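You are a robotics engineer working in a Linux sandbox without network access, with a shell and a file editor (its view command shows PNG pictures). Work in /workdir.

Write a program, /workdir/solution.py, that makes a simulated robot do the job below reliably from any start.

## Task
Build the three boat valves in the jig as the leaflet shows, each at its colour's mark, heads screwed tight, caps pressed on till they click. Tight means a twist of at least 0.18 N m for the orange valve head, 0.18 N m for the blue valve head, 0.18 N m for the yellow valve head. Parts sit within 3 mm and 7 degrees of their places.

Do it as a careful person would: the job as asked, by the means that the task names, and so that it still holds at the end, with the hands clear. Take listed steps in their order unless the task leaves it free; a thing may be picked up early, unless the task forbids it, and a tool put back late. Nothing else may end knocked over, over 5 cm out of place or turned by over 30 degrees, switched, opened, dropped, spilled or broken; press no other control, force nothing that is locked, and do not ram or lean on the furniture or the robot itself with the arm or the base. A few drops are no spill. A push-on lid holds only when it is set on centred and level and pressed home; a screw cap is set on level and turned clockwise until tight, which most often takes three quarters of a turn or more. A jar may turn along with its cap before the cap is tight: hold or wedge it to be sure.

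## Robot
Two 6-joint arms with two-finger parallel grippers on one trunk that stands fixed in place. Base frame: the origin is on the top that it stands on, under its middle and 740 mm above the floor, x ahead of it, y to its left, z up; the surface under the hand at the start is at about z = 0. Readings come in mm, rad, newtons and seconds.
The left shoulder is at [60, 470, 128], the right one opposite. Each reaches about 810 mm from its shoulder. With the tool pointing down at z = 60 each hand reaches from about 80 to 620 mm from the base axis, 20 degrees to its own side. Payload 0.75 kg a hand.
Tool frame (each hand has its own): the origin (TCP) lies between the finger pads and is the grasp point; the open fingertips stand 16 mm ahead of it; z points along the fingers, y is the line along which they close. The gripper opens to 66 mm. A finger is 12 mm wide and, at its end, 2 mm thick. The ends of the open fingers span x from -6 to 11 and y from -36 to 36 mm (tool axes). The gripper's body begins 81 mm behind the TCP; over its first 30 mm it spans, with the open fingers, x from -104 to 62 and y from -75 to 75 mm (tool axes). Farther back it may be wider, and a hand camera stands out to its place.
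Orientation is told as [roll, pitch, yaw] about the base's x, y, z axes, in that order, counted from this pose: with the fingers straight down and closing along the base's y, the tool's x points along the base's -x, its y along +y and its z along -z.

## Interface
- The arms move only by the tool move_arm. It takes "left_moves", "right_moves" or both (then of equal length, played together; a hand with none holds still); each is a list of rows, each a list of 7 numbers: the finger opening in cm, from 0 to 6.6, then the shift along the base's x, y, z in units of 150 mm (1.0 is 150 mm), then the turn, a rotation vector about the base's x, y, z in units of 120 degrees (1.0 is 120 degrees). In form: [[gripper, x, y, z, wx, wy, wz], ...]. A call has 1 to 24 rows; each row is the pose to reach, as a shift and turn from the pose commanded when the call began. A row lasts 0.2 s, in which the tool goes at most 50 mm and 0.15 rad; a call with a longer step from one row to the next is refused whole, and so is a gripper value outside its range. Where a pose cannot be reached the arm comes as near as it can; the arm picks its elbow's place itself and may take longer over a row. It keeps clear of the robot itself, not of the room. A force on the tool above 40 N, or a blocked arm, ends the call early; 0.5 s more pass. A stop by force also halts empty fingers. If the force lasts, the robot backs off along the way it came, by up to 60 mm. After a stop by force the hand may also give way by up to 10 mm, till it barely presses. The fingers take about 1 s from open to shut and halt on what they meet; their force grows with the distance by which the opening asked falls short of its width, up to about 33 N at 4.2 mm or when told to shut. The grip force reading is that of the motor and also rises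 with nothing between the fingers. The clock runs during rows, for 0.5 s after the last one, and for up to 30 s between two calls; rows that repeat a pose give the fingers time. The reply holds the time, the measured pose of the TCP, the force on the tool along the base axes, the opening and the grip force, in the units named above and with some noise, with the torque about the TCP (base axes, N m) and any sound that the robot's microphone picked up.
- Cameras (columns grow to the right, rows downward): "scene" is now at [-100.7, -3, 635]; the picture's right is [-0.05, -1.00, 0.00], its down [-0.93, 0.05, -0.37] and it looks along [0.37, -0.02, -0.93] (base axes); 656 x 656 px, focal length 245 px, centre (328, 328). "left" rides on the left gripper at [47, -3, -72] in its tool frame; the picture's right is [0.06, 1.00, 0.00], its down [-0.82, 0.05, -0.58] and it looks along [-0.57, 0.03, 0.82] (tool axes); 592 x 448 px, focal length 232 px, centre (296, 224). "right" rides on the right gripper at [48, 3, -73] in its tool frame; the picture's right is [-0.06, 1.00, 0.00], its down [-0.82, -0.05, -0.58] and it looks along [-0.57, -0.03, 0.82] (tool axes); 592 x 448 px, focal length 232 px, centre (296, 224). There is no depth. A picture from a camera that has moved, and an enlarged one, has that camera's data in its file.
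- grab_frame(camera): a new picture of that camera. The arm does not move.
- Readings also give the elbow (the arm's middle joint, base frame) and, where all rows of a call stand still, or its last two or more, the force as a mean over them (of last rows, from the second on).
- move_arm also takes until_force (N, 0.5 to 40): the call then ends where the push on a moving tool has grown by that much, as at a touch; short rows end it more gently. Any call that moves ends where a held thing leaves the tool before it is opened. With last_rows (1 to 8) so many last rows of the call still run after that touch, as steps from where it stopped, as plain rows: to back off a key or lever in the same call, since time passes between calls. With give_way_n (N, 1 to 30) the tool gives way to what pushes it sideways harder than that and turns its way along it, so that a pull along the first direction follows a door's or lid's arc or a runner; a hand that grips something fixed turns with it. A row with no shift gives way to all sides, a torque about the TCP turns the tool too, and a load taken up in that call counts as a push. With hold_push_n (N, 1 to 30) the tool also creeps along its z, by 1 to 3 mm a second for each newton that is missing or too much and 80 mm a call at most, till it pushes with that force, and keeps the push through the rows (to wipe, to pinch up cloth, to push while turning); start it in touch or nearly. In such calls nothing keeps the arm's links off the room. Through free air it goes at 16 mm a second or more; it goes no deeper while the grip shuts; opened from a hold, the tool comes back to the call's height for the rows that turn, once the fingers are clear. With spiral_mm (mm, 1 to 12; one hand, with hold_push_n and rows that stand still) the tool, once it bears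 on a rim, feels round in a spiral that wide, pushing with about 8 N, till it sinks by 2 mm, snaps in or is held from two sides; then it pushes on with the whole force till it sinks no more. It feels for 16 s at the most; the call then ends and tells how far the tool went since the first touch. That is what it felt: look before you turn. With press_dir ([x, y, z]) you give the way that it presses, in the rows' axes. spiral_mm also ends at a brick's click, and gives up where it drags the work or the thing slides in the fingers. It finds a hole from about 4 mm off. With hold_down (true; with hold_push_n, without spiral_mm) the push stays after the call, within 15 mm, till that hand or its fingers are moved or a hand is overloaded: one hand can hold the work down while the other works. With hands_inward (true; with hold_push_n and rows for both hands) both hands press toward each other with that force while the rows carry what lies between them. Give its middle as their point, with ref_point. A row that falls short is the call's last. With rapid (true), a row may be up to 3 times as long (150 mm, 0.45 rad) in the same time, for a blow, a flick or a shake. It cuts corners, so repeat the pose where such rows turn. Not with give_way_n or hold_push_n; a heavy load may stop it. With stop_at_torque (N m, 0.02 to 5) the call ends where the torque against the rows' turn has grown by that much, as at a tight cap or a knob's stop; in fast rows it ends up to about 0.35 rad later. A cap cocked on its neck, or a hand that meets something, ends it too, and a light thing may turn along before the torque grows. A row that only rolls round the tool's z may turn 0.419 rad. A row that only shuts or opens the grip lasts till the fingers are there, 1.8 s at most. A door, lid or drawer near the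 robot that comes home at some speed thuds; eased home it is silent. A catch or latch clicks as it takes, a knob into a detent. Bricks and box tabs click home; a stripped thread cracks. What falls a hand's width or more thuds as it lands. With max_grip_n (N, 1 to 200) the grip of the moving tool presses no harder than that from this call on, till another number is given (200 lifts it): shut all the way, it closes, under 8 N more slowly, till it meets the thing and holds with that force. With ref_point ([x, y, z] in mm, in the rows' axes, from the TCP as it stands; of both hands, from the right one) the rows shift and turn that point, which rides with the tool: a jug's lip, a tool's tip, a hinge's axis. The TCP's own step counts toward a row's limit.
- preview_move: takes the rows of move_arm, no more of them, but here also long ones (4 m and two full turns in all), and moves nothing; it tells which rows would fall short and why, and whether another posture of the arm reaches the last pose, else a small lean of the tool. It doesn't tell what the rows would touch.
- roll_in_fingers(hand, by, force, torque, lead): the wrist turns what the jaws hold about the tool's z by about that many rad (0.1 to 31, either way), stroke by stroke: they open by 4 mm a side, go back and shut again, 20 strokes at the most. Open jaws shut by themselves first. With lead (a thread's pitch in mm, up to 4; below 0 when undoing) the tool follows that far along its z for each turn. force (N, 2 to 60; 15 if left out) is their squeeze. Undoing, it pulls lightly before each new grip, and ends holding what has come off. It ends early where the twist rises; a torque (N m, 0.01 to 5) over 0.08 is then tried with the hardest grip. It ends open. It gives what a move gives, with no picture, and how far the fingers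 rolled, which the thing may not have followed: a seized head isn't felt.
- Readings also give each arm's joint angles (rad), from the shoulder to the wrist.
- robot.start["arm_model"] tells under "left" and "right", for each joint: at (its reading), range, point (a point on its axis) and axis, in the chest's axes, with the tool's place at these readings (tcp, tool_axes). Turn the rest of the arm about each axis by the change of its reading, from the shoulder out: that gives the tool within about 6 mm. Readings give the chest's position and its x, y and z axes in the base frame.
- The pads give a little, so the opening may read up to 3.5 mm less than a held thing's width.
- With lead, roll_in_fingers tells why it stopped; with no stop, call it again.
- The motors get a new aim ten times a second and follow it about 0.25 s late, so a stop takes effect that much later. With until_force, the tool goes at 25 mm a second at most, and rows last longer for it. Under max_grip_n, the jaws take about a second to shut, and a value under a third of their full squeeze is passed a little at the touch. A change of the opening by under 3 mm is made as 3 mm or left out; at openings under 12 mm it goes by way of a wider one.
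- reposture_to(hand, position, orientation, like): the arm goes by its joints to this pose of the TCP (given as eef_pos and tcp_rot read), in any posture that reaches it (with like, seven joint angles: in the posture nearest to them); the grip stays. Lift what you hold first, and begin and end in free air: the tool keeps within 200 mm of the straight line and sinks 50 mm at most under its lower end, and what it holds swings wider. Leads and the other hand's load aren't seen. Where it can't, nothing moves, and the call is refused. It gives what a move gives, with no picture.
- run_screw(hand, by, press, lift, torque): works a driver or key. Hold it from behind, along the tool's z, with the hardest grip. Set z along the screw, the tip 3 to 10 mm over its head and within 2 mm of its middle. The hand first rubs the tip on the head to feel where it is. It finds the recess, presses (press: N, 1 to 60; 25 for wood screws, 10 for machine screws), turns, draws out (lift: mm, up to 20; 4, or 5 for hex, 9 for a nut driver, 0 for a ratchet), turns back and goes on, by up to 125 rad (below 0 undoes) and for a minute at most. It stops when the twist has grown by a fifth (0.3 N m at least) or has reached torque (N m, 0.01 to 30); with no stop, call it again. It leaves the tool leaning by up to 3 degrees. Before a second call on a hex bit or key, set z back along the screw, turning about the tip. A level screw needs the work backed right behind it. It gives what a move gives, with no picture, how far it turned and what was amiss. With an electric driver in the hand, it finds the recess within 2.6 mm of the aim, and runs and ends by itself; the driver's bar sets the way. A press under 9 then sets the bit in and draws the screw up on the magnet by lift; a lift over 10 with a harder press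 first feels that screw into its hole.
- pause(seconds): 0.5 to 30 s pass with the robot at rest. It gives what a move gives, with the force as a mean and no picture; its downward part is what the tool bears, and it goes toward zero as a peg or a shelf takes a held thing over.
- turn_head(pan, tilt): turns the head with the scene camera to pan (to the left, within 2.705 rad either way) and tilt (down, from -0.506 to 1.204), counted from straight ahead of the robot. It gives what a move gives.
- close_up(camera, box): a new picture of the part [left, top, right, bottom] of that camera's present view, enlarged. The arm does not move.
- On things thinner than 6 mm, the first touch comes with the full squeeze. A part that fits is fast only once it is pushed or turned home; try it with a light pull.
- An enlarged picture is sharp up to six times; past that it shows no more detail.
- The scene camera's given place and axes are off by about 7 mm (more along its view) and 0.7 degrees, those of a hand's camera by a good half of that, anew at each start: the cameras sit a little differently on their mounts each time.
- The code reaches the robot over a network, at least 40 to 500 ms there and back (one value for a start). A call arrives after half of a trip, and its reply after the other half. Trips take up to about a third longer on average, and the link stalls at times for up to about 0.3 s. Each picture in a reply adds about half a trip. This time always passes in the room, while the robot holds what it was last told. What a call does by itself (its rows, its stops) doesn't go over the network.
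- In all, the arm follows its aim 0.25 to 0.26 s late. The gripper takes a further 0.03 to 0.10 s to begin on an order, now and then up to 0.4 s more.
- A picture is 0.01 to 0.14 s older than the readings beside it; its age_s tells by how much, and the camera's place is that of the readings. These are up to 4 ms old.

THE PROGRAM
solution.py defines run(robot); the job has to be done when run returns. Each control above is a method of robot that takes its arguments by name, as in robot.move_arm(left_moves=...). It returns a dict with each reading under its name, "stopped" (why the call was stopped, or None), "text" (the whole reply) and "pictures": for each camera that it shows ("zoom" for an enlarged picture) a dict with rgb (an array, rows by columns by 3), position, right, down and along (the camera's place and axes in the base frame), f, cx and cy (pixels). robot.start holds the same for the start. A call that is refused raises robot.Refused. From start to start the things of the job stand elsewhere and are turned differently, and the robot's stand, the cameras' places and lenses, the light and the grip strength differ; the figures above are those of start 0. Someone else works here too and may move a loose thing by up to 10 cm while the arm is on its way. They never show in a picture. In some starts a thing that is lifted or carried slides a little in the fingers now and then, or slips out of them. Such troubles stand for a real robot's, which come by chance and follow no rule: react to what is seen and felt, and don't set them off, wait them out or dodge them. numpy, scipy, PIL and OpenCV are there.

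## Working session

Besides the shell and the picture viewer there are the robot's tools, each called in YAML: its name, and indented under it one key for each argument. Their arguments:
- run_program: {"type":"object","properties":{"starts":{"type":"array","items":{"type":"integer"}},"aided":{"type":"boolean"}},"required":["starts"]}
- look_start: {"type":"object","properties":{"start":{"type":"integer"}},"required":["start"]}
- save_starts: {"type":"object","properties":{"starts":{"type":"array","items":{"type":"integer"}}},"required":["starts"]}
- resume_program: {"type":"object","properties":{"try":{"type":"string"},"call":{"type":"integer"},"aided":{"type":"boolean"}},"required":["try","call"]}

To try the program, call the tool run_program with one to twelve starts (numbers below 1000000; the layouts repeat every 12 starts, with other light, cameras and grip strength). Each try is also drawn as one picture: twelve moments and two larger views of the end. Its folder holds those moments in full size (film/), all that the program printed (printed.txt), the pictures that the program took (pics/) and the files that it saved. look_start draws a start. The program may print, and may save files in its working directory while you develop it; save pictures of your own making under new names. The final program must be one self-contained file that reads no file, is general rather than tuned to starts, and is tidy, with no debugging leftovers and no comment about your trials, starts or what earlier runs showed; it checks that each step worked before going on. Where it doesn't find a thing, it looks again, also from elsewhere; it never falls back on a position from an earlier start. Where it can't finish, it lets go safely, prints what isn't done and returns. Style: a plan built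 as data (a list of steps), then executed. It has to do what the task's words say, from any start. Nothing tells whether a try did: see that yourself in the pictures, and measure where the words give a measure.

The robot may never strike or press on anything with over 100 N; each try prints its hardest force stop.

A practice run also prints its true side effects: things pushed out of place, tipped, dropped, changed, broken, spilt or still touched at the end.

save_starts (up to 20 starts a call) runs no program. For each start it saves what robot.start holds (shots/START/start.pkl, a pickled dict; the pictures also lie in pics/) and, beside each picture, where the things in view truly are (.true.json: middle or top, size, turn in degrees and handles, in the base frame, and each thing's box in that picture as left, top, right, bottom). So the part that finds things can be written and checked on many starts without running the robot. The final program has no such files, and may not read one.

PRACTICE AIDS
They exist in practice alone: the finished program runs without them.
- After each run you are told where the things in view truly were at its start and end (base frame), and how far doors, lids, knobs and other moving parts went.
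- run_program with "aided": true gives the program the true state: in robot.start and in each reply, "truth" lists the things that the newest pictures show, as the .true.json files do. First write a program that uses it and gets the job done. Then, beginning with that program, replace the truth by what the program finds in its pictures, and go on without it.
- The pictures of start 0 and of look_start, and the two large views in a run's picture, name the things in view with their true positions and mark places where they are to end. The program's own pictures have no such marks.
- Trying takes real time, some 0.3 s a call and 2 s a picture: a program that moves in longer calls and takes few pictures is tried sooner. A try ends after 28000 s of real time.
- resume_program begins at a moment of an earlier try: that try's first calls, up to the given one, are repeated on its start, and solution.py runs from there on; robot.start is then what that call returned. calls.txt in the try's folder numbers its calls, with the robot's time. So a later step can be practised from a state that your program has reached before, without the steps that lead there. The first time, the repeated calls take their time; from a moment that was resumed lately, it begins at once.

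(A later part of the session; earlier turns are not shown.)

```bash
cd /workdir && cat src/b_vision.py
```

```text
# ------------------------------------------------------------------ seeing

TABLE_TINT = np.array([0.79, 1.0, 0.91])
HUES = {"orange": (2, 36), "yellow": (38, 72), "blue": (200, 250)}

# Points on a thing's visible edges in its own frame, the way each edge runs (with the thing
# on its left in the picture), and the colour that the thing has there.
Edges = namedtuple("Edges", "points ways colours")
Fit = namedtuple("Fit", "pose support count weight")


def fill(mask, outline, value):
    cv2.fillPoly(mask, [np.round((outline - 0.5) * 16).astype(np.int32)], value, shift=4)


def hull_of(pixels):
    return cv2.convexHull(pixels.astype(np.float32), clockwise=True, returnPoints=False)[:, 0]


def depth_inside(outline, pixels):
    """How far the pixels lie inside a convex outline; negative outside."""
    way = np.roll(outline, -1, 0) - outline
    inward = np.c_[way[:, 1], -way[:, 0]] / np.maximum(np.linalg.norm(way, axis=1), 1e-9)[:, None]
    return (pixels @ inward.T - (outline * inward).sum(1)).min(1)


class Shot:
    """One picture, the pose of its camera, and what can be measured in it."""

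    def __init__(self, picture, camera_now, balance=None):
        self.camera_now, self.camera = camera_now, camera_now()
        self.focal, self.centre = picture["f"], np.array([picture["cx"], picture["cy"]])
        self.rgb = cv2.GaussianBlur(np.asarray(picture["rgb"], np.float32), (0, 0), 0.8)
        self.size = np.array(self.rgb.shape[1::-1])
        self.clear = np.ones(self.rgb.shape[:2], np.uint8)
        table = self.table_colour()
        self.balance = TABLE_TINT * table[1] / table if balance is None else balance
        self.masks = self.colour_masks(table[1])

    def table_colour(self):
        """The usual colour of the greener part of what lies where the table is."""
        pixels = np.mgrid[2:self.size[0]:6, 2:self.size[1]:6].reshape(2, -1).T
        places, colours = self.on_level(pixels, 0), self.rgb[pixels[:, 1], pixels[:, 0]]
        red, green, blue = colours.T
        lead = (2 * green - red - blue) / (green + 30)
        likely = (np.abs(places[:, :2] - (280, 0)) < (380, 650)).all(1) & (green > 50)
        likely &= (blue > 0.65 * green) & (blue < 1.15 * green) & (red < 1.1 * green)
        if likely.sum() < 20:
            return TABLE_TINT * max(np.median(green), 50)
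        return np.median(colours[likely & (lead >= 0.7 * np.quantile(lead[likely], 0.9))], axis=0)

    def colour_masks(self, usual):
        """What has which colour; light and dark are judged against the table nearby."""
        rgb = self.rgb * self.balance.astype(np.float32)
        hue, strength, value = np.moveaxis(cv2.cvtColor(rgb, cv2.COLOR_RGB2HSV), 2, 0)
        greenness = (rgb[..., 1] - rgb[..., 0]) / (rgb[..., 1] + 10)
        table = (greenness > 0.11) & (hue > 100) & (hue < 195) & (value > 0.4 * usual)
        light, share = (cv2.GaussianBlur(np.float32(image[::8, ::8]), (0, 0), 6) for image in (value * table, table))
        level = cv2.resize(np.float32((light + 0.02 * usual) / (share + 0.02)), tuple(self.size))
        masks = {name: (hue > low) & (hue < high) & (strength > 0.5) & (value > 0.14 * level)
                 for name, (low, high) in HUES.items()}
        tinted = np.any(list(masks.values()), axis=0)
        masks["table"] = table & (value > 0.55 * level)
        masks["white"] = (greenness < 0.11) & (strength < 0.25) & (value > 0.62 * level)
        masks["black"] = (value < 0.45 * level) & ~tinted
        masks["dark"] = (value < 0.62 * level) & ~tinted & ~masks["table"]
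        return {name: mask.astype(np.float32) for name, mask in masks.items()}

    def project(self, points, pose=np.eye(4)):
        local = carry(inverse(self.camera) @ pose, points)
        return self.centre + self.focal * local[..., :2] / np.maximum(local[..., 2:], 1.0)

    def on_level(self, pixels, z):
        """Where the rays through these pixels meet the level plane at height z."""
        flat = (np.asarray(pixels, float) - self.centre) / self.focal
        rays = np.concatenate([flat, np.ones(flat.shape[:-1] + (1,))], -1) @ self.camera[:3, :3].T
        return self.camera[:3, 3] + rays * (z - self.camera[2, 3]) / np.minimum(rays[..., 2:], -1e-3)

    def scale_at(self, point):
        """Pixels per mm at a point."""
        return self.focal / max(carry(inverse(self.camera), point)[2], 1.0)

    @staticmethod
    def sample(image, pixels):
        grid = (np.atleast_3d(pixels) if pixels.ndim == 3 else pixels[None]).astype(np.float32) - 0.5
        values = cv2.remap(image, grid, None, cv2.INTER_LINEAR, borderMode=cv2.BORDER_CONSTANT)
        return values if pixels.ndim == 3 else values[0]

    def block(self, outline):
        """Marks a part of the picture as hidden."""
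        fill(self.clear, np.clip(outline, -5000, 5000), 0)

    def hide(self, parts):
        for part in parts:
            if carry(inverse(self.camera), part.pose[:3, 3])[2] > 50:
                for piece, _ in part.pieces:
                    self.block(self.outline(piece, part.pose))

    def outline(self, piece, pose):
        pixels = self.project(np.vstack(piece.loops), pose)
        return pixels[hull_of(pixels)]

    def silhouette(self, pieces, pose, corner, size, see_through=False):
        mask = np.zeros(size[::-1], np.uint8)
        for piece, _ in pieces:
            fill(mask, self.outline(piece, pose) - corner, 1)
        if see_through:
            points = self.trace_hole(pieces[0][0].holes[0], pose)[0]
            pixels = self.project(points, pose)
            if len(pixels) > 2:
                fill(mask, pixels[hull_of(pixels)] - corner, 0)
        return mask

    def trace(self, points, pose):
        """Evenly spread points and ways along the outline of some points."""
        pixels = self.project(points, pose)
        order = hull_of(pixels)
        order = np.r_[order, order[0]]
        lengths = np.minimum(np.linalg.norm(np.diff(pixels[order], axis=0), axis=1), 150)
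        run = np.r_[0, np.cumsum(lengths)]
        marks = np.linspace(0, run[-1], int(np.clip(run[-1] / 4, 12, 160)), endpoint=False)
        side = np.searchsorted(run, marks, side="right") - 1
        ways = np.diff(points[order], axis=0)[side]
        return points[order][side] + ways * ((marks - run[side]) / lengths[side])[:, None], ways

    def trace_hole(self, loops, pose):
        outlines = [pixels[hull_of(pixels)] for pixels in (self.project(loop, pose) for loop in loops)]
        points, ways = (np.vstack(rows) for rows in zip(*(self.trace(loop, pose) for loop in loops)))
        pixels = self.project(points, pose)
        rim = np.all([depth_inside(outline, pixels) > -0.05 for outline in outlines], axis=0)
        return points[rim], -ways[rim]

    def edges(self, pieces, pose):
        """The edges of a thing that no higher piece of it hides."""
        eye = carry(inverse(pose), self.camera[:3, 3])
        outlines = [self.outline(piece, pose) for piece, _ in pieces]
        found = []
        for index, (piece, colour) in enumerate(pieces):
            lines = [self.trace(np.vstack(piece.loops), pose)] + [self.trace_hole(hole, pose) for hole in piece.holes]
            for loop in piece.creases:
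                points, ways = self.trace(loop, pose)
                front = depth_inside(outlines[index], self.project(points, pose)) > 4
                front &= ((points - loop.mean(0)) * (eye - points))[:, :2].sum(1) > 0
                lines.append((points[front], ways[front]))
            points, ways = (np.vstack(rows) for rows in zip(*lines))
            pixels = self.project(points, pose)
            seen = np.ones(len(points), bool)
            for outline in outlines[index + 1:]:
                seen &= depth_inside(outline, pixels) < -2.5
            if colour is not None:
                found.append((points[seen], ways[seen], np.full(seen.sum(), colour, dtype="U8")))
        return Edges(*(np.concatenate(rows) for rows in zip(*found)))

    def search(self, edges, pose, reach):
        """Looks across each edge for the picture's edge. Returns those in view, their normals,
        the pixels found, and whether one was found."""
        pixels = self.project(edges.points, pose)
        ways = edges.ways / np.linalg.norm(edges.ways, axis=1)[:, None]
        along = self.project(edges.points + 0.05 * ways, pose) - pixels
        out = np.c_[-along[:, 1], along[:, 0]] / np.maximum(np.linalg.norm(along, axis=1), 1e-9)[:, None]
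        steps = np.arange(-reach - 2.5, reach + 2.51, 0.5)
        lines = pixels[:, None] + out[:, None] * steps[:, None]
        clear = self.sample(cv2.erode(self.clear, np.ones((5, 5), np.uint8), borderValue=0), lines) > 0
        colours = self.sample(self.rgb, lines)
        own = np.zeros(clear.shape, np.float32)
        for name in np.unique(edges.colours):
            own[edges.colours == name] = self.sample(self.masks[name], lines[edges.colours == name])
        slope = np.linalg.norm(colours[:, 6:-4] - colours[:, 4:-6], axis=2)
        steps, rows = steps[5:-5], np.arange(len(pixels))
        leaving = np.clip(own[:, :-10] - own[:, 10:], 0, 1)
        peak = (slope >= np.roll(slope, 1, 1)) & (slope >= np.roll(slope, -1, 1)) & clear[:, 5:-5] & (slope > 5)
        peak[:, [0, -1]] = False
        score = np.sqrt(slope) * peak * np.maximum(own[:, :-10], own[:, 1:-9]) * (1 + leaving)
        best = np.clip((score * np.exp(-0.5 * (steps / reach) ** 2)).argmax(1), 1, len(steps) - 2)
        before, top, after = (slope[rows, best + k] for k in (-1, 0, 1))
        offset = steps[best] + 0.25 * (before - after) / np.minimum(before - 2 * top + after, -1e-6)
        in_view = clear[:, clear.shape[1] // 2]
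        return in_view, out, pixels + out * offset[:, None], in_view & (score[rows, best] > 1)

    def fit(self, thing, guess, doubt, reaches=(10, 6, 3, 2), start=None):
        """Fits a thing (its pieces or its edges) to the picture. doubt is how far its pose may be
        from the guess: three shifts and three turns in its own axes."""
        pose = guess if start is None else start
        prior = np.diag(1 / np.asarray(doubt, float) ** 2)
        weight, support, count = np.zeros((6, 6)), 0.0, 0
        for reach in reaches:
            edges = thing if isinstance(thing, Edges) else self.edges(thing, pose)
            if len(edges.points) < 8:
                break
            in_view, out, pixels, found = self.search(edges, pose, reach)
            count = int(in_view.sum())
            if found.sum() < 8:
                return Fit(pose, 0.0, count, np.zeros((6, 6)))
            points, out, pixels = edges.points[found], out[found], pixels[found]
            for _ in range(5):
                relative = inverse(self.camera) @ pose
                local = carry(relative, points)
                miss = ((self.project(points, pose) - pixels) * out).sum(1)
                pull = np.c_[out, -(out * local[:, :2]).sum(1) / local[:, 2]] * (self.focal / local[:, 2:])
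                pull = pull @ relative[:3, :3]
                slopes = np.c_[pull, np.cross(points, pull)]
                trust = 1 / (1 + (miss / (0.25 * reach)) ** 2) / max(1.0, 0.3 * reach) ** 2
                weight = slopes.T @ (slopes * trust[:, None])
                drift = change_of(inverse(guess) @ pose)
                pose = pose @ nudge(-np.linalg.solve(weight + prior, slopes.T @ (trust * miss) + prior @ drift))
            support = float((np.abs(miss) < 1.0).sum() / max(count, 1))
        return Fit(pose, support, count, weight)

    def match(self, kind, colour, pose, span):
        """Slides a part's silhouette over the picture by up to span pixels. Returns how well it
        covers its colour at best (up to 1), and the pose for that."""
        pieces = part_pieces(kind, colour)
        pixels = np.vstack([self.outline(piece, pose) for piece, _ in pieces])
        rim = max(2, int(round(3.5 * self.scale_at(pose[:3, 3]))))
        corner = np.floor(pixels.min(0)).astype(int) - rim - 1
        size = np.ceil(pixels.max(0)).astype(int) + rim + 1 - corner
        if size.max() > 500:
            return 0.0, pose
        inside = self.silhouette(pieces, pose, corner, size, see_through=kind == "seal")
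        around = cv2.dilate(inside, cv2.getStructuringElement(cv2.MORPH_ELLIPSE, (2 * rim + 1,) * 2)) - inside
        move = np.float32([[1, 0, span - corner[0]], [0, 1, span - corner[1]]])
        clear, own = (cv2.warpAffine(image, move, tuple(size + 2 * span), flags=cv2.INTER_NEAREST)
                      for image in (self.clear.astype(np.float32), self.masks[colour] * self.clear))

        def share(image, region):
            return cv2.matchTemplate(image, region.astype(np.float32), cv2.TM_CCORR) / max(region.sum(), 1)
        seen = share(clear, inside)
        score = share(own, inside) / np.maximum(seen, 0.6) - share(own, around) / np.maximum(share(clear, around), 0.3)
        _, best, _, spot = cv2.minMaxLoc(score)
        middle = carry(pose, (0, 0, HEIGHT[kind] / 2))
        shift = self.on_level(self.project(middle) + spot - span, middle[2]) - middle
        return best, frame(shift) @ pose

    def blobs(self, colour):
        """Middle pixel, area and size of each patch of a colour."""
        mask = cv2.morphologyEx((self.masks[colour] * self.clear).astype(np.uint8), cv2.MORPH_OPEN, np.ones((2, 2)))
        _, _, boxes, middles = cv2.connectedComponentsWithStats(mask)
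        return [(middle + 0.5, box[4], max(box[2:4])) for box, middle in zip(boxes[1:], middles[1:])]

    def table_share(self, place, radius):
        """How much of a ring round a place shows the table."""
        pixels = self.project(circle(radius, 0) + (*place, 0))
        clear = self.sample(self.clear, pixels) > 0
        return self.sample(self.masks["table"], pixels)[clear].sum() / max(clear.sum(), 12)

    def standing_parts(self, kinds, colour, wanted):
        """Parts of one colour that stand on the table where wanted(place) allows,
        as (score, kind, pose), the best first."""
        found = []
        for middle, area, size in self.blobs(colour):
            place = self.on_level(middle, HEIGHT[kinds[0]] / 3)
            scale = self.scale_at(place)
            if not wanted(place[:2]) or not 180 < area / scale ** 2 < 12000 or size / scale > 220:
                continue
            for kind in kinds:
                span = int(max(size / 2 - 0.5 * RADIUS[kind] * scale, 6 * scale)) + 2
                _, pose = self.match(kind, colour, upright(*place[:2]), span)
                yaws = np.arange(0, 180, 15) * DEG if kind == "base" else [0.0]
                score, pose = max((self.match(kind, colour, upright(*pose[:2, 3], 0, yaw), int(5 * scale) + 2)
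                                   for yaw in yaws), key=lambda result: result[0])
                if score > 0.55 and self.table_share(pose[:2, 3], RADIUS[kind] + 14) > 0.4:
                    found.append((score, kind, pose))
        return distinct(found)


def distinct(found):
    """The best of those finds that claim the same spot."""
    kept = []
    for score, kind, pose in sorted(found, key=lambda find: -find[0]):
        if all(apart(pose, other) > 0.7 * (RADIUS[kind] + RADIUS[name]) for _, name, other in kept):
            kept.append((score, kind, pose))
    return kept


def camera_of(picture):
    axes = np.c_[picture["right"], picture["down"], picture["along"]]
    return frame(picture["position"], Rotation.from_matrix(axes).as_matrix())


def finger_edges(opening):
    """The edges round both fingertips, in the tool frame."""
    back = np.linspace(4, 30, 12)[:, None]
    points = np.vstack([TIP_FRONT + TIP_THICK + back * EDGE_FRONT,
                        TIP_FRONT + np.linspace(0.2, 0.8, 8)[:, None] * (TIP_BACK - TIP_FRONT),
                        TIP_BACK + back * EDGE_BACK]) + (0, opening / 2, 0)
    ways = np.repeat([-EDGE_FRONT, TIP_BACK - TIP_FRONT, EDGE_BACK], (12, 8, 12), axis=0)
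    mirror = np.array([1, -1, 1])
    return Edges(np.vstack([points, points * mirror]), np.vstack([ways, -ways * mirror]), np.full(64, "black"))


def finger_outlines(opening):
    """Loops in the tool frame that cover the two fingers as the hand's camera sees them."""
    knuckle = TIP_FRONT + TIP_THICK + 48 * EDGE_FRONT
    heel = TIP_BACK + 100 * EDGE_BACK
    loop = np.array([TIP_BACK, TIP_FRONT, TIP_FRONT + TIP_THICK, knuckle, knuckle + (2, 150, 0),
                     heel + (0, 150, 0), heel]) + (0, opening / 2, 0)
    return loop, loop * (1, -1, 1)


def marks_in(shot):
    """A first pose of the jig, and where each colour's pocket lies along it, from its three marks."""
    spots = {}
    for colour in COLOURS:
        mask = (shot.masks[colour] * shot.clear).astype(np.uint8)
        spots[colour] = []
        for contour in cv2.findContours(mask, cv2.RETR_EXTERNAL, cv2.CHAIN_APPROX_SIMPLE)[0]:
            middle, sides, _ = cv2.minAreaRect(shot.on_level(contour[:, 0] + 0.5, JIG_TOP)[:, :2].astype(np.float32))
            if 35 < max(sides) < 62 and 5 < min(sides) < 21:
                spots[colour].append(np.array(middle))
    rows = [(a, b, c) for a in spots[COLOURS[0]] for b in spots[COLOURS[1]] for c in spots[COLOURS[2]]]
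    for row in rows:
        middle = np.mean(row, axis=0)
        way = max(row, key=lambda spot: np.linalg.norm(spot - middle)) - middle
        poses = [upright(*middle, 0, np.arctan2(-way[0], way[1]) + half) @ frame((-MARK_X, 0, 0))
                 for half in (0, np.pi)]
        pose = max(poses, key=lambda pose: shot.sample(shot.masks["dark"], shot.project(
            rectangle(-MARK_X, 0, 3, 130, JIG_TOP), pose)).mean())
        local = carry(inverse(pose), np.c_[row, np.zeros(3)])
        slots = np.round(local[:, 1] / POCKET_PITCH) * POCKET_PITCH
        if len(set(slots)) == 3 and np.abs(local[:, :2] - np.c_[np.full(3, MARK_X), slots]).max() < 10:
            return pose, dict(zip(COLOURS, slots))
    return None


def table_ends(shot):
    """The middle of the leaflet's foot, as a pose whose x points behind it (or None),
    and the x at which the table's back rail stands."""
    x, y = np.meshgrid(np.arange(300, 900, 3.0), np.arange(-600, 600, 5.0))
    pixels = shot.project(np.stack([x, y, 0 * x], -1))
    table, white = (shot.sample(shot.masks[name], pixels) for name in ("table", "white"))
    table = cv2.blur(table, (5, 1)) > 0.6
    ends = np.where(table.any(1), x.shape[1] - table[:, ::-1].argmax(1), 0).clip(0, x.shape[1] - 8)
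    rows = np.arange(len(ends))
    points = np.c_[x[rows, ends], y[:, 0]]
    pale = np.mean([white[rows, ends + k] for k in range(2, 8)], axis=0) > 0.4
    foot, best = points[pale & (ends > 0)], []
    for slope in np.arange(-0.4, 0.4, 0.01):
        depth = foot[:, 0] - slope * foot[:, 1]
        best = max([best] + [foot[np.abs(depth - level) < 5] for level in depth[::8]], key=len)
    rail = np.quantile(points[:, 0], 0.8) - 10
    if len(best) < 30:
        return None, rail
    slope, depth = np.polyfit(best[:, 1], best[:, 0], 1)
    middle = np.quantile(best[:, 1], (0.03, 0.97)).mean()
    return upright(depth + slope * middle, middle, 0, -np.arctan(slope)), rail


def jig_near(shot, guess, pocket_of):
    """The jig's rough pose, where the camera may look up to 9 degrees off."""
    patches = {colour: rectangle(MARK_X, y, 3, 21, JIG_TOP)[::4] for colour, y in pocket_of.items()}
    patches["white"] = np.vstack([rectangle(0, y, 24, 19, JIG_FLOOR)[::4] for y in pocket_of.values()])
    patches["dark"] = rectangle(0, 0, 44, 140, JIG_TOP)
    patches["table"] = rectangle(0, 0, *(JIG_HALF + 12), 0)
    swings = np.arange(-0.16, 0.161, 0.0125)
    relative = inverse(shot.camera) @ guess
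    poses = [shot.camera @ frame(axes=turn((a, b, 0))) @ relative for a in swings for b in swings]
    score = 0
    for colour, points in patches.items():
        pixels = np.array([shot.project(points, pose) for pose in poses])
        score = score + shot.sample((shot.masks[colour] - 0.4) * shot.clear, pixels).sum(1)
    return poses[np.argmax(score)]
```

```bash
cd /workdir && cat src/d_room.py src/e_look.py src/z_dev.py exp.py mk.sh pr.sh
```

```text
# ------------------------------------------------------------------ calibration

class Calibration:
    """What is known of the joints' offsets, the cameras' mounts and the jig's place.
    Every fit of a thing in a picture adds to it."""

    def __init__(self, arms):
        arm_doubt = [0.03, 0.02, 0.02, 0.05, 0.05, 0.05, 5, 5, 7, 0.006, 0.006, 0.006]
        self.doubt = np.r_[arm_doubt * 2, 6, 6, 10, 0.012, 0.012, 0.012, 500, 500, 0.4, 1]
        self.root, self.state = np.diag(1 / self.doubt), np.zeros(34)
        self.scene_error, self.jig_place = self.state[24:30], self.state[30:]
        for arm, first in zip(arms, (0, 12)):
            arm.offsets, arm.mount_error = self.state[first:first + 6], self.state[first + 6:first + 12]

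    @property
    def jig(self):
        return upright(*self.jig_place)

    def learn(self, miss, fit, rows=slice(0, 6), noise=(0.3, 0.002)):
        """Adjusts the state so that miss(), the error of a fitted pose in its own axes, gets small.
        Returns whether the fit was plausible; if not, nothing changes."""
        spread = np.linalg.inv(fit.weight + 1e-4 * np.eye(6)) + np.diag(np.repeat(noise, 3) ** 2)
        whiten, known = np.linalg.inv(np.linalg.cholesky(spread[rows, rows])), self.state.copy()

        def misses(state):
            self.state[:] = state
            return np.r_[whiten @ miss()[rows], self.root @ (state - known)]
        result = least_squares(misses, known, x_scale=self.doubt, method="lm", max_nfev=300)
        plausible = result.cost < 25
        self.state[:] = result.x if plausible else known
        if plausible:
            self.root = np.linalg.qr(result.jac, mode="r")
        return plausible


# ------------------------------------------------------------------ what stands in the room

class Part:
    def __init__(self, kind, colour, pose, score):
        self.kind, self.colour, self.pose, self.score = kind, colour, pose, score

    def __str__(self):
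        return f"{self.colour} {self.kind}"

    @property
    def pieces(self):
        return part_pieces(self.kind, self.colour)


def valve_pieces(parts, shown):
    """The pieces of a valve as far as it is built. Those of the parts not shown only hide what is behind them."""
    pieces = [(piece, colour if part in shown else None) for part in parts
              for piece, colour in part_pieces(part.kind, part.colour, inverse(parts[0].pose) @ part.pose)]
    return sorted(pieces, key=lambda pair: pair[0].loops[-1][0, 2])


def hand_points(opening):
    """Points all over the hand, in the tool frame."""
    back = np.array([0, 5, 10, 16, 24, 34, 48, 70])[:, None]
    finger = np.vstack([tip + thick * TIP_THICK + back * (way[0], thick * EDGE_FRONT[1], -1)
                        for tip, way in ((TIP_FRONT, EDGE_FRONT), (TIP_BACK, EDGE_BACK)) for thick in (0, 1)])
    finger = np.vstack([finger, (finger[8:16] + finger[24:]) / 2]) + (0, opening / 2, 0)
    body = np.mgrid[-104:62:8j, -75:75:7j, -171:-81:3j].reshape(3, -1).T
    camera = np.mgrid[25:70:3j, -22:22:3j, -56:-55].reshape(3, -1).T
    return np.vstack([finger, finger * (1, -1, 1), body, camera])


def part_points(kind):
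    return np.vstack([piece.loops[0][::6] for piece in SHAPES[kind]])


class Room:
    """The things that a hand has to keep clear of."""

    LEAFLET_HALF, LEAFLET_DEPTH, LEAFLET_HEIGHT, LEAFLET_LEAN, RAIL_HEIGHT = 210, 195, 265, 0.45, 135
    TRUNK_LEAN = np.array([-0.2, 0.0, 1.0])

    def __init__(self, arms, calibration):
        self.calibration = calibration
        self.posts = [(*arm.shoulder, radius, top) for arm in arms for radius, top in ((125, 25), (85, 190))]
        self.posts.append((0, 0, 50, 30))
        self.loose, self.built, self.pocket_of = [], {colour: [] for colour in COLOURS}, {}
        self.leaflet, self.rail = None, np.inf

    def pocket(self, colour):
        """The pose of a base that sits in this colour's pocket."""
        return self.calibration.jig @ upright(0, self.pocket_of[colour], JIG_FLOOR, np.pi / 2)

    @property
    def parts(self):
        return sum(self.built.values(), self.loose)

    def add(self, parts):
        """Takes in parts that were seen, the surest first, unless their spot is taken."""
        for part in sorted(parts, key=lambda part: -part.score):
            if all(apart(part.pose, other.pose) > 25 for other in self.loose):
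                self.loose.append(part)

    def clearance(self, points, without=None):
        """The least distance from these points to anything but the table and one part."""
        parts = [part for part in self.parts if part is not without]
        posts = np.array(self.posts + [(*part.pose[:2, 3], piece.loops[0][0, 0] if index else RADIUS[part.kind],
                                        part.pose[2, 3] + piece.loops[-1][0, 2])
                                       for part in parts for index, piece in enumerate(SHAPES[part.kind])])
        height = points[:, 2]
        beside = np.linalg.norm(points[:, None, :2] - posts[:, :2], axis=2) - posts[:, 2]
        gaps = [np.maximum(beside, height[:, None] - posts[:, 3]).min(1),
                np.maximum(self.rail - points[:, 0], height - self.RAIL_HEIGHT) - 10,
                np.linalg.norm(points - height[:, None] * self.TRUNK_LEAN, axis=1) - 40]
        if self.pocket_of:
            local = carry(inverse(self.calibration.jig), points)
            gaps.append(np.c_[np.abs(local[:, :2]) - JIG_HALF, height - JIG_TOP].max(1))
        if self.leaflet is not None:
            behind, aside, _ = carry(inverse(self.leaflet), points).T
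            gaps.append(np.max([self.LEAFLET_LEAN * height - behind, behind - self.LEAFLET_DEPTH,
                                np.abs(aside) - self.LEAFLET_HALF, height - self.LEAFLET_HEIGHT], axis=0) - 10)
        return float(np.min(gaps))

    def on_free_table(self, place):
        """Whether a loose part could stand at a place."""
        point = np.array([[*place, 1.0]])
        fixed = [np.linalg.norm(place - post[:2]) > post[2] - 15 for post in np.array(self.posts)]
        inside_jig = (np.abs(carry(inverse(self.calibration.jig), point)[0, :2]) < JIG_HALF).all()
        behind_leaflet = False
        if self.leaflet is not None:
            behind, aside, _ = carry(inverse(self.leaflet), point)[0]
            behind_leaflet = behind > 0 and abs(aside) < self.LEAFLET_HALF + 0.2 * behind
        return all(fixed) and not inside_jig and not behind_leaflet and -150 < place[0] < self.rail \
            and abs(place[1]) < 660


# ------------------------------------------------------------------ looking

KINDS_OF = {**{colour: ("base", "head", "cap") for colour in COLOURS}, "white": ("poppet",), "black": ("seal",)}


def spin_doubt(part, doubt):
    """Only a base shows how it is turned."""
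    return doubt if part.kind == "base" else 1e-3


class Observer:
    """Takes pictures, and keeps the calibration and the room up to date from them."""

    def __init__(self, robot):
        self.robot = robot
        self.arms = [Arm(robot, side) for side in ("left", "right")]
        self.calibration = Calibration(self.arms)
        self.room = Room(self.arms, self.calibration)
        self.balance, self.overview = {}, None

    def shot(self, name, picture, camera_now):
        shot = Shot(picture, camera_now, self.balance.get(name))
        self.balance[name] = shot.balance
        return shot

    def scene_shot(self, box=None):
        reply = self.robot.close_up(camera="scene", box=box) if box else self.robot.grab_frame(camera="scene")
        picture = reply["pictures"]["zoom" if box else "scene"]
        return self.shot("scene", picture, lambda: camera_of(picture) @ nudge(self.calibration.scene_error))

    def table_shot(self, xs, ys):
        """An enlarged picture of a part of the table."""
        pixels, size = self.overview.project([(x, y, 0) for x in xs for y in ys]), self.overview.size
        half = min(np.ptp(pixels, axis=0).max() / 2, size.min() / 2)
        middle = np.clip((pixels.min(0) + pixels.max(0)) / 2, half, size - half)
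        return self.scene_shot([int(value) for value in (*(middle - half), *(middle + half))])

    def hand_shot(self, arm, hide_fingers=True):
        picture = self.robot.grab_frame(camera=arm.side)["pictures"][arm.side]
        joints = arm.solve(camera_of(picture) @ inverse(arm.mount), arm.joints)
        arm.joints = joints = arm.joints if joints is None else joints
        shot = self.shot(arm.side, picture, lambda: arm.eye(joints))
        for loop in finger_outlines(arm.width) if hide_fingers else ():
            shot.block(shot.project(loop, arm.tool))
        return shot

    def learn(self, shot, fit, true_pose, **options):
        """Calibrates on a thing fitted in a shot; true_pose(seen) tells where it must be.
        Returns where the thing is now seen, or None if the fit is not plausible."""
        relative = inverse(shot.camera) @ fit.pose

        def miss():
            seen = shot.camera_now() @ relative
            return change_of(inverse(seen) @ true_pose(seen))
        plausible = self.calibration.learn(miss, fit, **options)
        shot.camera = shot.camera_now()
        return shot.camera @ relative if plausible else None

    def learn_jig(self, shot, guess):
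        """Calibrates on the jig in a shot. Returns whether it was seen."""
        fit = shot.fit(jig_pieces(self.room.pocket_of), guess, [30, 30, 30, 0.1, 0.1, 0.1], (14, 12, 8, 5, 3, 2, 2))
        trace("jig", shot, fit)
        return fit.support > 0.5 and fit.count > 60 and self.learn(shot, fit, lambda _: self.calibration.jig) is not None

    def learn_fingers(self, arm):
        """Calibrates a hand's camera on its own fingers. Returns whether they were seen."""
        shot = self.hand_shot(arm, hide_fingers=False)
        fit = shot.fit(finger_edges(arm.width), arm.tool, [6, 6, 6, 0.006, 0.006, 0.006], (24, 16, 8, 4, 2))
        trace("fingers", shot, fit)
        return fit.support > 0.5 and self.learn(shot, fit, lambda _: arm.tool, noise=(0.1, 0.002)) is not None

    def find_jig(self):
        for tilt in (1.05, 1.2, 0.9):
            self.robot.turn_head(pan=0.0, tilt=tilt)
            self.overview = self.scene_shot()
            shot = self.table_shot((20, 700), (-330, 330))
            marks = marks_in(shot)
            if marks:
                pose, self.room.pocket_of = marks
                self.calibration.jig_place[:] = (*pose[:2, 3], 0, yaw_of(pose))
                if self.learn_jig(shot, pose):
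                    self.overview.camera = self.overview.camera_now()
                    self.room.leaflet, self.room.rail = table_ends(self.overview)
                    return
        raise Trouble("the jig is not to be seen")

    @staticmethod
    def parts_in(shot, wanted):
        """The parts that stand on the table where wanted(place) allows."""
        return [Part(kind, colour, pose, score) for colour, kinds in KINDS_OF.items()
                for score, kind, pose in shot.standing_parts(kinds, colour, wanted)]

    def survey(self):
        """Lists the loose parts that the scene camera sees."""
        self.room.loose = []
        self.room.add([part for ys in ((170, 640), (-240, 240), (-640, -170))
                       for part in self.parts_in(self.table_shot((-100, 650), ys), self.room.on_free_table)])
        note("survey", [(str(p), np.round(p.pose[:2, 3]).tolist(), round(p.score, 2)) for p in self.room.loose])

    def measure_standing(self, shot, part):
        """Measures a part on the table in a hand's shot. Returns whether it is there."""
        score, pose = shot.match(part.kind, part.colour, part.pose, int(18 * shot.scale_at(part.pose[:3, 3])))
        fit = shot.fit(part.pieces, pose, [4, 4, 3, 0.03, 0.03, spin_doubt(part, 0.3)], (8, 5, 3, 2))
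        trace("%.2f %s" % (score, part), shot, fit, part.pieces)
        if score < 0.5 or fit.support < 0.5:
            return False
        seen = self.learn(shot, fit, on_table, rows=slice(2, 5), noise=(1.0, 0.01))
        if seen is None:
            return False
        fit = shot.fit(part.pieces, on_table(seen), [4, 4, 0.2, 0.003, 0.003, spin_doubt(part, 0.3)], (3, 2))
        part.pose = on_table(fit.pose)
        return True

    @staticmethod
    def measure_held(shot, arm):
        """Measures how a part sits in the fingers, and hides it in the shot."""
        part = arm.part
        fit = shot.fit(part.pieces, arm.tool @ arm.held, [2, 2, 1, 0.008, 0.008, spin_doubt(part, 0.06)], (10, 6, 4, 2, 2))
        trace("held " + str(part), shot, fit, part.pieces)
        if fit.support < 0.45:
            raise Trouble(f"the {part} does not sit in the fingers as it should")
        note("held change", gap(arm.held, inverse(arm.tool) @ fit.pose), arm.width)
        arm.held, part.pose = inverse(arm.tool) @ fit.pose, fit.pose
        shot.hide([part])

    def measure_valve(self, shot, colour):
        """Where a valve's foot is as this shot has it: that of its base, or else its pocket's floor."""
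        built, clear = self.room.built[colour], shot.clear.copy()
        shot.hide(self.room.parts)
        fit = shot.fit(jig_pieces(self.room.pocket_of), self.calibration.jig, [4, 4, 2, 0.005, 0.005, 0.01], (10, 8, 5, 3, 2))
        trace("jig", shot, fit)
        shot.clear = clear
        if fit.support < 0.5 or fit.count < 40:
            raise Trouble("the jig is not to be seen")
        foot = fit.pose @ inverse(self.calibration.jig) @ self.room.pocket(colour)
        note("jig off", gap(self.room.pocket(colour), foot))
        if not built:
            return foot
        pieces = valve_pieces(built, [part for part in built if part.kind != "poppet"])
        fit = shot.fit(pieces, foot, [1.5, 1.5, 0.1, 0.002, 0.002, 0.04], (6, 4, 3, 2))
        trace(colour + " base", shot, fit, pieces)
        note("base off", gap(foot, fit.pose))
        if fit.support < 0.45:
            raise Trouble(f"the {colour} valve does not look as it should")
        return fit.pose

    def top_in_place(self, shot, colour):
        """Whether the valve's newest part is seen where it should be."""
        built = self.room.built[colour]
        foot, pieces = self.measure_valve(shot, colour), valve_pieces(built, built[-1:])
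        fit = shot.fit(pieces, foot, [1, 1, 0.3, 0.004, 0.004, 0.01], (4, 3, 2))
        trace("top " + str(built[-1]), shot, fit, pieces)
        note("top off", gap(foot, fit.pose), stack(foot[:3, 3]))
        return fit.support > 0.5


# ---- development wrapper
import pickle, time, traceback
from PIL import Image
np.set_printoptions(precision=2, suppress=True, linewidth=190)
LOG = []; DEV = {'n': 0, 'k': 0}
class Logged:
    def __init__(s, robot):
        s.r = robot; s.start = robot.start; s.Refused = robot.Refused; s.truth = robot.start.get('truth'); s.last = robot.start; DEV['robot'] = s
    def __getattr__(s, name):
        def call(**kw):
            r = getattr(s.r, name)(**kw); DEV['n'] += 1
            if r.get('truth'): s.truth = r['truth']
            if 'time' in r: s.last = r
            LOG.append(dict(n=DEV['n'], call=name, args=kw, reply={k: v for k, v in r.items() if k != 'pictures'}))
            if r.get('stopped'): note('STOPPED', r['stopped'])
            if 'time' in r:
                rest = r['text'].split('head pan, tilt:')[-1].split('\n')[1:]
                if rest: note('TEXT', rest)
            return r
        return call
def dump():
    if 'CK' not in globals(): pickle.dump(DEV['robot'].start, open('start.pkl', 'wb'))
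    pickle.dump(LOG, open('log.pkl', 'wb'))
OUT = []
def print(*a):
    OUT.append(' '.join(str(x) for x in a)); open('notes.txt', 'a').write(OUT[-1] + '\n')
def note(*a):
    a = [x * [1, 1, 1, 1 / DEG, 1 / DEG, 1 / DEG] if isinstance(x, np.ndarray) and x.shape == (6,) else x for x in a]
    print('[%d]' % DEV['n'], *a)
def trace(tag, shot, fit, pieces=None):
    DEV['k'] += 1
    extra = ''
    T = DEV['robot'].truth
    if T and pieces is not None:
        T = T['things'] if isinstance(T, dict) else T
        w = tag.split(); c = [t for t in T if t['name'].split()[0] == w[-2:][0] and t['name'].split()[-1] == w[-1]]
        if c:
            m = carry(fit.pose, (0, 0, HEIGHT[w[-1]] / 2)); t = min(c, key=lambda t: np.linalg.norm(t['centre'] - m))
            extra = 'TRUE %s yaw %s tilt %s err %s' % (t['centre'], t['yaw'], t.get('tilt'), m - t['centre'])
    note('#%d' % DEV['k'], tag, 'sup %.2f n %d' % (fit.support, fit.count), fit.pose[:3, 3], 'yaw %.1f tilt %.1f' % (yaw_of(fit.pose) / DEG, tilt_of(fit.pose) / DEG), extra)
    im = np.clip(shot.rgb * (0.6 + 0.4 * shot.clear[..., None]), 0, 255).astype(np.uint8)
    try:
        e = finger_edges(66) if tag == 'fingers' else shot.edges(pieces or jig_pieces(DEV['B'].room.pocket_of), fit.pose)
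        for p in shot.project(e.points, fit.pose):
            if abs(p).max() < 3000: cv2.circle(im, (int(p[0] * 16 - 8), int(p[1] * 16 - 8)), 12, (255, 0, 255), -1, cv2.LINE_AA, 4)
    except Exception as x: print('trace', x)
    Image.fromarray(im).save('t%03d.jpg' % DEV['k'], quality=88)
def show_state(B):
    for a in B.arms: print(a.side, 'offsets', a.offsets / DEG, 'mount', a.mount_error * [1, 1, 1, 57.3, 57.3, 57.3], 'play', a.play * 1000)
    print('scene', B.calibration.scene_error * [1, 1, 1, 57.3, 57.3, 57.3], 'jig', B.calibration.jig_place * [1, 1, 1, 57.3])
    print('leaflet', None if B.room.leaflet is None else (B.room.leaflet[:2, 3], round(yaw_of(B.room.leaflet) / DEG, 1)), 'rail', B.room.rail)
    print('loose', [(str(p), np.round(p.pose[:2, 3]).tolist()) for p in B.room.loose])

def checkpoint(B):
    d = dict(arms=[{k: v for k, v in a.__dict__.items() if k not in ('robot', 'part', 'reply')} for a in B.arms],
             parts=[a.part and a.part.__dict__ for a in B.arms], state=B.calibration.state, root=B.calibration.root,
             loose=[p.__dict__ for p in B.room.loose], built={c: [p.__dict__ for p in v] for c, v in B.room.built.items()},
             room={k: getattr(B.room, k) for k in ('pocket_of', 'leaflet', 'rail')}, balance=B.balance, n=DEV['n'], k=DEV['k'],
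             last={k: v for k, v in DEV['robot'].last.items() if k != 'pictures'},
             over=dict(camera=B.overview.camera, focal=B.overview.focal, centre=B.overview.centre, size=B.overview.size))
    pickle.dump(d, open('ck_%d.pkl' % DEV['n'], 'wb'))
def restore(robot):
    import base64
    d = pickle.loads(base64.b64decode(CK)); B = Builder.__new__(Builder); B.robot = robot; B.arms = []
    def part(p):
        o = Part.__new__(Part); o.score = 1; o.__dict__.update(p); return o
    for a, p in zip(d['arms'], d['parts']):
        A = Arm.__new__(Arm); A.__dict__.update(a); A.clicks = 0; A.clockwise = -np.sign(A.axes[5, 2]); A.robot = robot; A.part = p and part(p); A.reply = d['last']; B.arms.append(A)
    B.calibration = Calibration(B.arms); B.calibration.state[:] = d['state']; B.calibration.root = d['root']
    B.room = Room(B.arms, B.calibration); B.room.__dict__.update(d['room']); B.room.loose = [part(p) for p in d['loose']]
    B.room.built = {c: [part(p) for p in v] for c, v in d['built'].items()}; B.balance = d['balance']
    B.overview = Shot.__new__(Shot); B.overview.__dict__.update(d['over']); DEV.update(n=d['n'], k=d['k'], B=B); robot.last = d['last']
    return B
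def tr(kind, near):
    c = [t for t in DEV['robot'].truth if t['name'].endswith(kind)]
    if not c: return None
    t = min(c, key=lambda t: np.linalg.norm(np.array(t['centre'][:2]) - near[:2])); return t['centre'], t['tilt'], t['yaw'], t['foot_top_z']
def force(arm):
    return arm.reading('mean force') if arm.side + '_mean force' in arm.reply else arm.reading('contact_force')
def stack(near):
    if not DEV['robot'].truth: return ''
    return [(t['name'].split()[-1], t['centre'], t['yaw'], t['tilt']) for t in DEV['robot'].truth if np.hypot(*(np.array(t['centre'][:2]) - near[:2])) < 30]
def run(robot):
    import builtins
    robot = Logged(robot); t0 = time.time()
    try:
        if 'CK' in globals(): B = restore(robot)
        else: B = DEV['B'] = Builder(robot); B.prepare(); show_state(B)
        failed = set()
        for step in PLAN:
            built = B.room.built[step.colour]
            if step.colour in failed or step.kind in [p.kind for p in built]: continue
            note('=====', step.kind, step.colour)
            if not B.carry_out(step): failed.add(step.colour); print('FAILED', step)
        for arm in B.arms: B.park(arm)
    except Exception: print(traceback.format_exc())
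    dump()
    builtins.print('\n'.join([l for l in OUT if not l.startswith(('[', 'left', 'right', 'scene', 'leaflet', 'loose'))][-12:]), 'real %.0f' % (time.time() - t0))
# usage: mk.sh [exp file] [checkpoint]
cat src/[a-f]_*.py src/z_dev.py ${1:-exp.py} > solution.py
if [ -n "$2" ]; then echo "CK='$(base64 -w0 $2)'" >> solution.py; fi
python3 -c "import ast;ast.parse(open('solution.py').read())"
sed -e "s/'//g; s/\.0\([],]\)/\1/g; s/  */ /g; s/\[ /[/g" runs/$1*/notes.txt | cut -c1-${2:-170}
```

```bash
cd /workdir && sh pr.sh 020_start0 220 | awk '/===== poppet orange/{f=1} f' | head -120
```

```text
[185] ===== poppet orange
[185] travel right 24 1
[187] #48 0.95 white poppet sup 0.88 n 42 [362.64 -113. 0.35] yaw 0.0 tilt 0.6 TRUE [357, -106, 13] yaw 150.0 tilt 0 err [5.54 -7.1 0.35]
[189] #49 0.94 white poppet sup 0.91 n 53 [363.22 -112.88 -0.03] yaw 0.0 tilt 1.1 TRUE [357, -106, 13] yaw 150.0 tilt 0 err [6.02 -7.03 -0.03]
[191] settle [0.68 1.46 -1.33]
[193] settle [0.61 0.13 2.41]
[195] settle [0.81 1.18 -2.65]
[197] settle [0.36 0.73 3.82]
[198] gripped 10.8 15.7
[200] #50 held white poppet sup 0.82 n 38 [363.91 -114.36 40.49] yaw -0.1 tilt 0.3 TRUE [359, -107, 53] yaw 150.0 tilt 0 err [4.85 -7.35 0.49]
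[200] held change [0.37 -0.13 -0.12 -0.04 -0.05 -0. ] 10.8
[200] travel right 17 1
[203] #51 held white poppet sup 0.97 n 39 [276.94 -11.19 63.74] yaw 29.6 tilt 0.2 TRUE [270, -6, 76] yaw 180.0 tilt 0 err [6.98 -5.2 0.74]
[203] held change [0.21 0.05 -0.31 -0.02 -0.02 -0. ] 10.8
[203] #52 jig sup 0.92 n 139 [277.14 -105.65 0.64] yaw -0.0 tilt 0.2 
[203] jig off [3.91 0.41 0.34 0.18 0.08 0.15]
[203] #53 orange base sup 0.75 n 151 [277.29 -10.69 13.94] yaw 90.0 tilt 0.2 TRUE [270, -5, 30] yaw -90.0 tilt 0 err [7.31 -5.75 0.94]
[203] base off [0.06 0. -0.01 0.01 -0.02 0.05]
[211] press 5.3/0/1.9 4.7/1/0.7 4.4/2/0.2 2.8/2/1.3 2.5/3/1.3 0.3/2/1.4 -0.9/3/0.8 [0.1 -1.1 0.9]
[217] press 10.0/0/1.1 7.6/0/0.2 4.8/0/0.4 2.9/1/0.5 0.3/0/0.2 [-0.2 -1. 5.2]
[217] set white poppet 0.25774559399010855
[220] #54 jig sup 0.91 n 149 [277.29 -105.48 0.64] yaw -0.1 tilt 0.2 
[220] jig off [4.07 0.59 0.28 0.15 0.04 0.14]
[220] #55 orange base sup 0.73 n 191 [277.92 -10.66 13.87] yaw 89.9 tilt 0.2 TRUE [271, -5, 30] yaw -90.0 tilt 0 err [6.92 -5.71 0.87]
[220] base off [0.53 -0.15 -0.02 -0. -0.03 -0.04]
[220] #56 top white poppet sup 1.00 n 23 [278.12 -11.06 13.87] yaw 89.9 tilt 0.2 TRUE [271, -6, 46] yaw -180.0 tilt 0 err [7.12 -5.1 -19.13]
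[220] top off [0.2 -0.4 0. 0.02 0.01 0. ] [(base, [271, -5, 30], -90, 0), (poppet, [271, -6, 46], -180, 0)]
[220] ===== poppet blue
[220] travel right 39 1
[221] travel left 36 1
[223] #57 0.96 white poppet sup 0.97 n 38 [175.92 321.09 0.41] yaw -0.0 tilt 0.6 TRUE [172, 328, 13] yaw 159.0 tilt 0 err [3.86 -6.79 0.41]
[225] #58 0.97 white poppet sup 0.94 n 49 [175.68 320.59 0.64] yaw -0.0 tilt 1.0 TRUE [172, 328, 13] yaw 159.0 tilt 0 err [3.56 -7.22 0.64]
[227] settle [0.95 0.55 0.72]
[228] gripped 11.0 15.5
[230] #59 held white poppet sup 0.79 n 33 [178.86 319.93 43.76] yaw -0.1 tilt 1.2 TRUE [175, 327, 57] yaw 158.0 tilt 1 err [3.72 -6.84 -0.24]
[230] held change [0.78 -0.15 0.42 0.03 -0.05 0. ] 11.0
[230] travel left 22 1
[233] #60 held white poppet sup 0.73 n 33 [106.56 4.82 33.35] yaw -29.7 tilt 0.1 TRUE [103, 14, 45] yaw 144.0 tilt 1 err [3.58 -9.17 1.35]
[233] held change [0.04 0.32 -0.24 0. 0.03 -0. ] 10.8
[238] press 5.9/0/2.7 5.1/1/1.4 5.1/4/1.5 5.0/6/0.6 [0.8 -2.3 8.8]
[241] travel left 34 1
[243] travel right 23 1
[246] #61 0.93 white poppet sup 0.95 n 40 [110.42 11.05 -0.76] yaw -29.7 tilt 0.9 TRUE [102, 13, 13] yaw 143.0 tilt 0 err [8.36 -2.15 -0.77]
[248] #62 0.95 white poppet sup 0.96 n 55 [110.63 10.89 -0.36] yaw -29.7 tilt 1.0 TRUE [102, 13, 13] yaw 143.0 tilt 0 err [8.56 -2.33 -0.36]
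[250] settle [-2.25 -0.17 0.4 ]
[252] settle [0.79 -1.31 -1.68]
[254] settle [0.75 0.4 0.43]
[255] gripped 11.0 15.5
[257] #63 held white poppet sup 0.69 n 42 [112.22 8.82 41.21] yaw -29.9 tilt 0.3 TRUE [104, 12, 54] yaw 143.0 tilt 0 err [8.28 -3.16 0.21]
[257] held change [0.08 -0.12 -0.11 0. -0.01 -0. ] 11.0
[257] travel right 24 1
[260] #64 held white poppet sup 0.86 n 43 [272.98 -107.43 63.18] yaw -60.3 tilt 0.3 TRUE [268, -101, 75] yaw 112.0 tilt 0 err [5.03 -6.4 1.18]
[260] held change [0.16 0. -0.1 -0.01 -0.05 0. ] 11.0
[260] #65 jig sup 0.95 n 171 [275.5 -106.02 0.71] yaw -0.1 tilt 0.1 
[260] jig off [2.58 0.12 0.07 -0.01 0.07 0.11]
[260] #66 blue base sup 0.81 n 145 [276.15 -105.5 13.7 ] yaw 89.9 tilt 0.0 TRUE [271, -99, 30] yaw -90.0 tilt 0 err [5.16 -6.5 0.7 ]
[260] base off [0.63 0.52 -0.01 0.01 -0.02 0. ]
[264] press 3.9/1/1.4 2.1/1/0.6 0.0/0/1.2 [0. 0.9 1.4]
[269] press 3.7/0/2.8 1.7/0/1.9 -0.2/0/1.0 [2. 2.1 -0.2]
[275] press 11.0/0/1.4 6.1/0/1.5 3.0/0/0.5 1.1/1/1.0 0.9/4/0.9 0.7/7/0.9 [1.6 3.6 11. ]
[276] set white poppet 0.6974465522004891
[279] #67 jig sup 0.94 n 201 [275.41 -106.15 0.67] yaw -0.1 tilt 0.1 
[279] jig off [2.5 -0. 0.04 -0.01 0.05 0.11]
[279] #68 blue base sup 0.81 n 201 [275.46 -106.7 13.66] yaw 89.8 tilt 0.0 TRUE [270, -101, 30] yaw -90.0 tilt 0 err [5.47 -5.7 0.66]
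[279] base off [0.04 -0.56 -0.01 0. -0.02 -0.12]
[279] #69 top white poppet sup 1.00 n 23 [276.33 -106.56 13.69] yaw 89.8 tilt 0.1 TRUE [271, -101, 46] yaw 112.0 tilt 0 err [5.34 -5.56 -19.31]
[279] top off [0.87 0.14 0.03 0.01 0.02 0. ] [(poppet, [271, -101, 46], 112, 0), (base, [270, -101, 30], -90, 0)]
[279] ===== poppet yellow
[279] travel right 33 1
[280] travel left 14 1
[282] #70 0.95 white poppet sup 0.83 n 53 [541.13 215.42 -1.76] yaw -0.0 tilt 0.9 TRUE [537, 220, 13] yaw -67.0 tilt 0 err [3.91 -4.56 -1.77]
[284] #71 0.92 white poppet sup 0.85 n 55 [541.38 214.63 -1.75] yaw 0.0 tilt 0.8 TRUE [537, 220, 13] yaw -67.0 tilt 0 err [4.2 -5.38 -1.75]
[286] settle [0.1 -0.53 0.14]
[287] gripped 10.8 13.6
[289] #72 held white poppet sup 0.85 n 48 [541.18 216.81 38.02] yaw 0.2 tilt 0.2 TRUE [537, 221, 52] yaw -67.0 tilt 0 err [4.22 -4.2 -0.98]
[289] held change [0.45 0.08 0.8 -0.02 0.03 0.01] 10.8
[289] travel left 20 3
[293] #73 held white poppet sup 0.85 n 47 [105.65 4.32 35.61] yaw -60.1 tilt 0.4 TRUE [103, 14, 45] yaw -127.0 tilt 1 err [2.69 -9.6 3.61]
[293] held change [-0.23 0.04 0.84 0.02 -0.03 -0.01] 10.8
[298] press 6.4/0/1.6 6.3/2/0.8 6.2/4/0.5 6.2/6/0.4 [-0.2 1.7 9. ]
[301] travel left 35 1
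[303] travel right 23 1
[306] #74 0.93 white poppet sup 0.93 n 41 [111.19 11.59 -0.52] yaw -59.9 tilt 0.9 TRUE [103, 14, 13] yaw -128.0 tilt 0 err [8.07 -2.57 -0.52]
[308] #75 0.95 white poppet sup 0.96 n 53 [111.35 11.47 -0.14] yaw -59.9 tilt 0.8 TRUE [103, 14, 13] yaw -128.0 tilt 0 err [8.3 -2.71 -0.14]
[310] settle [-1.13 -0.07 0.3 ]
[311] gripped 11.0 13.2
[313] #76 held white poppet sup 0.69 n 29 [112. 15.31 42.54] yaw -59.9 tilt 0.5 TRUE [104, 18, 55] yaw -128.0 tilt 0 err [8.06 -2.77 0.54]
[313] held change [-0.25 -0.24 -0.33 -0.01 0.04 -0. ] 11.0
[313] travel right 16 1
[316] #77 held white poppet sup 0.79 n 29 [270.75 -202.17 60.5 ] yaw -90.2 tilt 0.7 TRUE [267, -196, 73] yaw -158.0 tilt 1 err [3.88 -6.08 0.5 ]
[316] held change [0.12 0.11 0.14 0. -0.03 -0. ] 11.0
[316] #78 jig sup 0.90 n 190 [273.86 -106.65 1.01] yaw -0.2 tilt 0.3 
[316] jig off [0.94 -0.5 0.34 -0.05 0.34 -0.02]
[316] #79 yellow base sup 0.86 n 139 [273.59 -200.4 14.08] yaw 89.7 tilt 0.3 TRUE [270, -194, 30] yaw 90.0 tilt 0 err [3.68 -6.39 1.08]
[316] base off [0.01 1.25 -0.02 0.03 -0.02 -0.09]
[322] press 3.1/0/0.3 2.0/1/1.7 1.1/2/1.4 0.8/4/1.2 -0.2/5/0.2 [1. 1.2 0.1]
[329] press 14.6/2/0.7 11.0/0/0.3 9.0/1/0.9 7.0/2/0.8 2.8/0/1.3 0.0/0/1.3 [-0.3 1.1 5.8]
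[329] set white poppet 0.019925690911257732
[332] #80 jig sup 0.78 n 209 [273.78 -106.78 0.82] yaw -0.2 tilt 0.2 
[332] jig off [0.92 -0.64 0.05 0.01 0.18 0.03]
[332] #81 yellow base sup 0.24 n 177 [273.44 -202.65 13.81] yaw 90.1 tilt 0.2 TRUE [268, -196, 66] yaw 90.0 tilt 6 err [5.49 -6.66 -35.19]
[332] base off [-0.12 -0.87 -0. 0. -0.01 0.28]
yellow poppet: the yellow valve does not look as it should
[334] travel right 67 1
[338] survey [(blue head, [99, -226], 0.93), (yellow head, [418, -343], 0.93), (orange head, [377, -229], 0.92), (blue cap, [366, -412], 0.91), (yellow cap, [288, -439], 0.89), (orange cap, [187, -410], 0.89), (black sea
[338] ===== seal orange
[338] travel right 34 1
[340] #82 0.33 black seal sup 0.34 n 90 [187.98 -93.19 -0.55] yaw -0.0 tilt 0.7 TRUE [183, -89, 4] yaw 14.0 tilt 0 err [4.94 -4.16 -0.55]
orange seal: the black seal is not where it was
[342] travel right 50 1
[346] survey [(blue head, [99, -226], 0.93), (yellow head, [418, -343], 0.93), (orange head, [377, -229], 0.92), (blue cap, [367, -412], 0.91), (orange cap, [188, -410], 0.89), (yellow cap, [288, -439], 0.89), (black sea
[346] travel right 33 1
[348] #83 0.34 black seal sup 0.34 n 103 [187.85 -93.43 0.28] yaw 0.0 tilt 0.5 TRUE [183, -89, 4] yaw 14.0 tilt 0 err [4.88 -4.42 0.28]
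orange seal: the black seal is not where it was
[350] travel right 53 1
[354] survey [(blue head, [99, -226], 0.93), (yellow head, [418, -343], 0.93), (orange head, [377, -229], 0.92), (blue cap, [367, -412], 0.91), (orange cap, [188, -411], 0.89), (yellow cap, [288, -439], 0.89), (black sea
[354] travel right 33 1
[356] #84 0.34 black seal sup 0.46 n 84 [187.27 -94.5 2.53] yaw -0.0 tilt 0.6 TRUE [183, -89, 4] yaw 14.0 tilt 0 err [4.25 -5.46 2.53]
orange seal: the black seal is not where it was
[358] travel right 53 1
```

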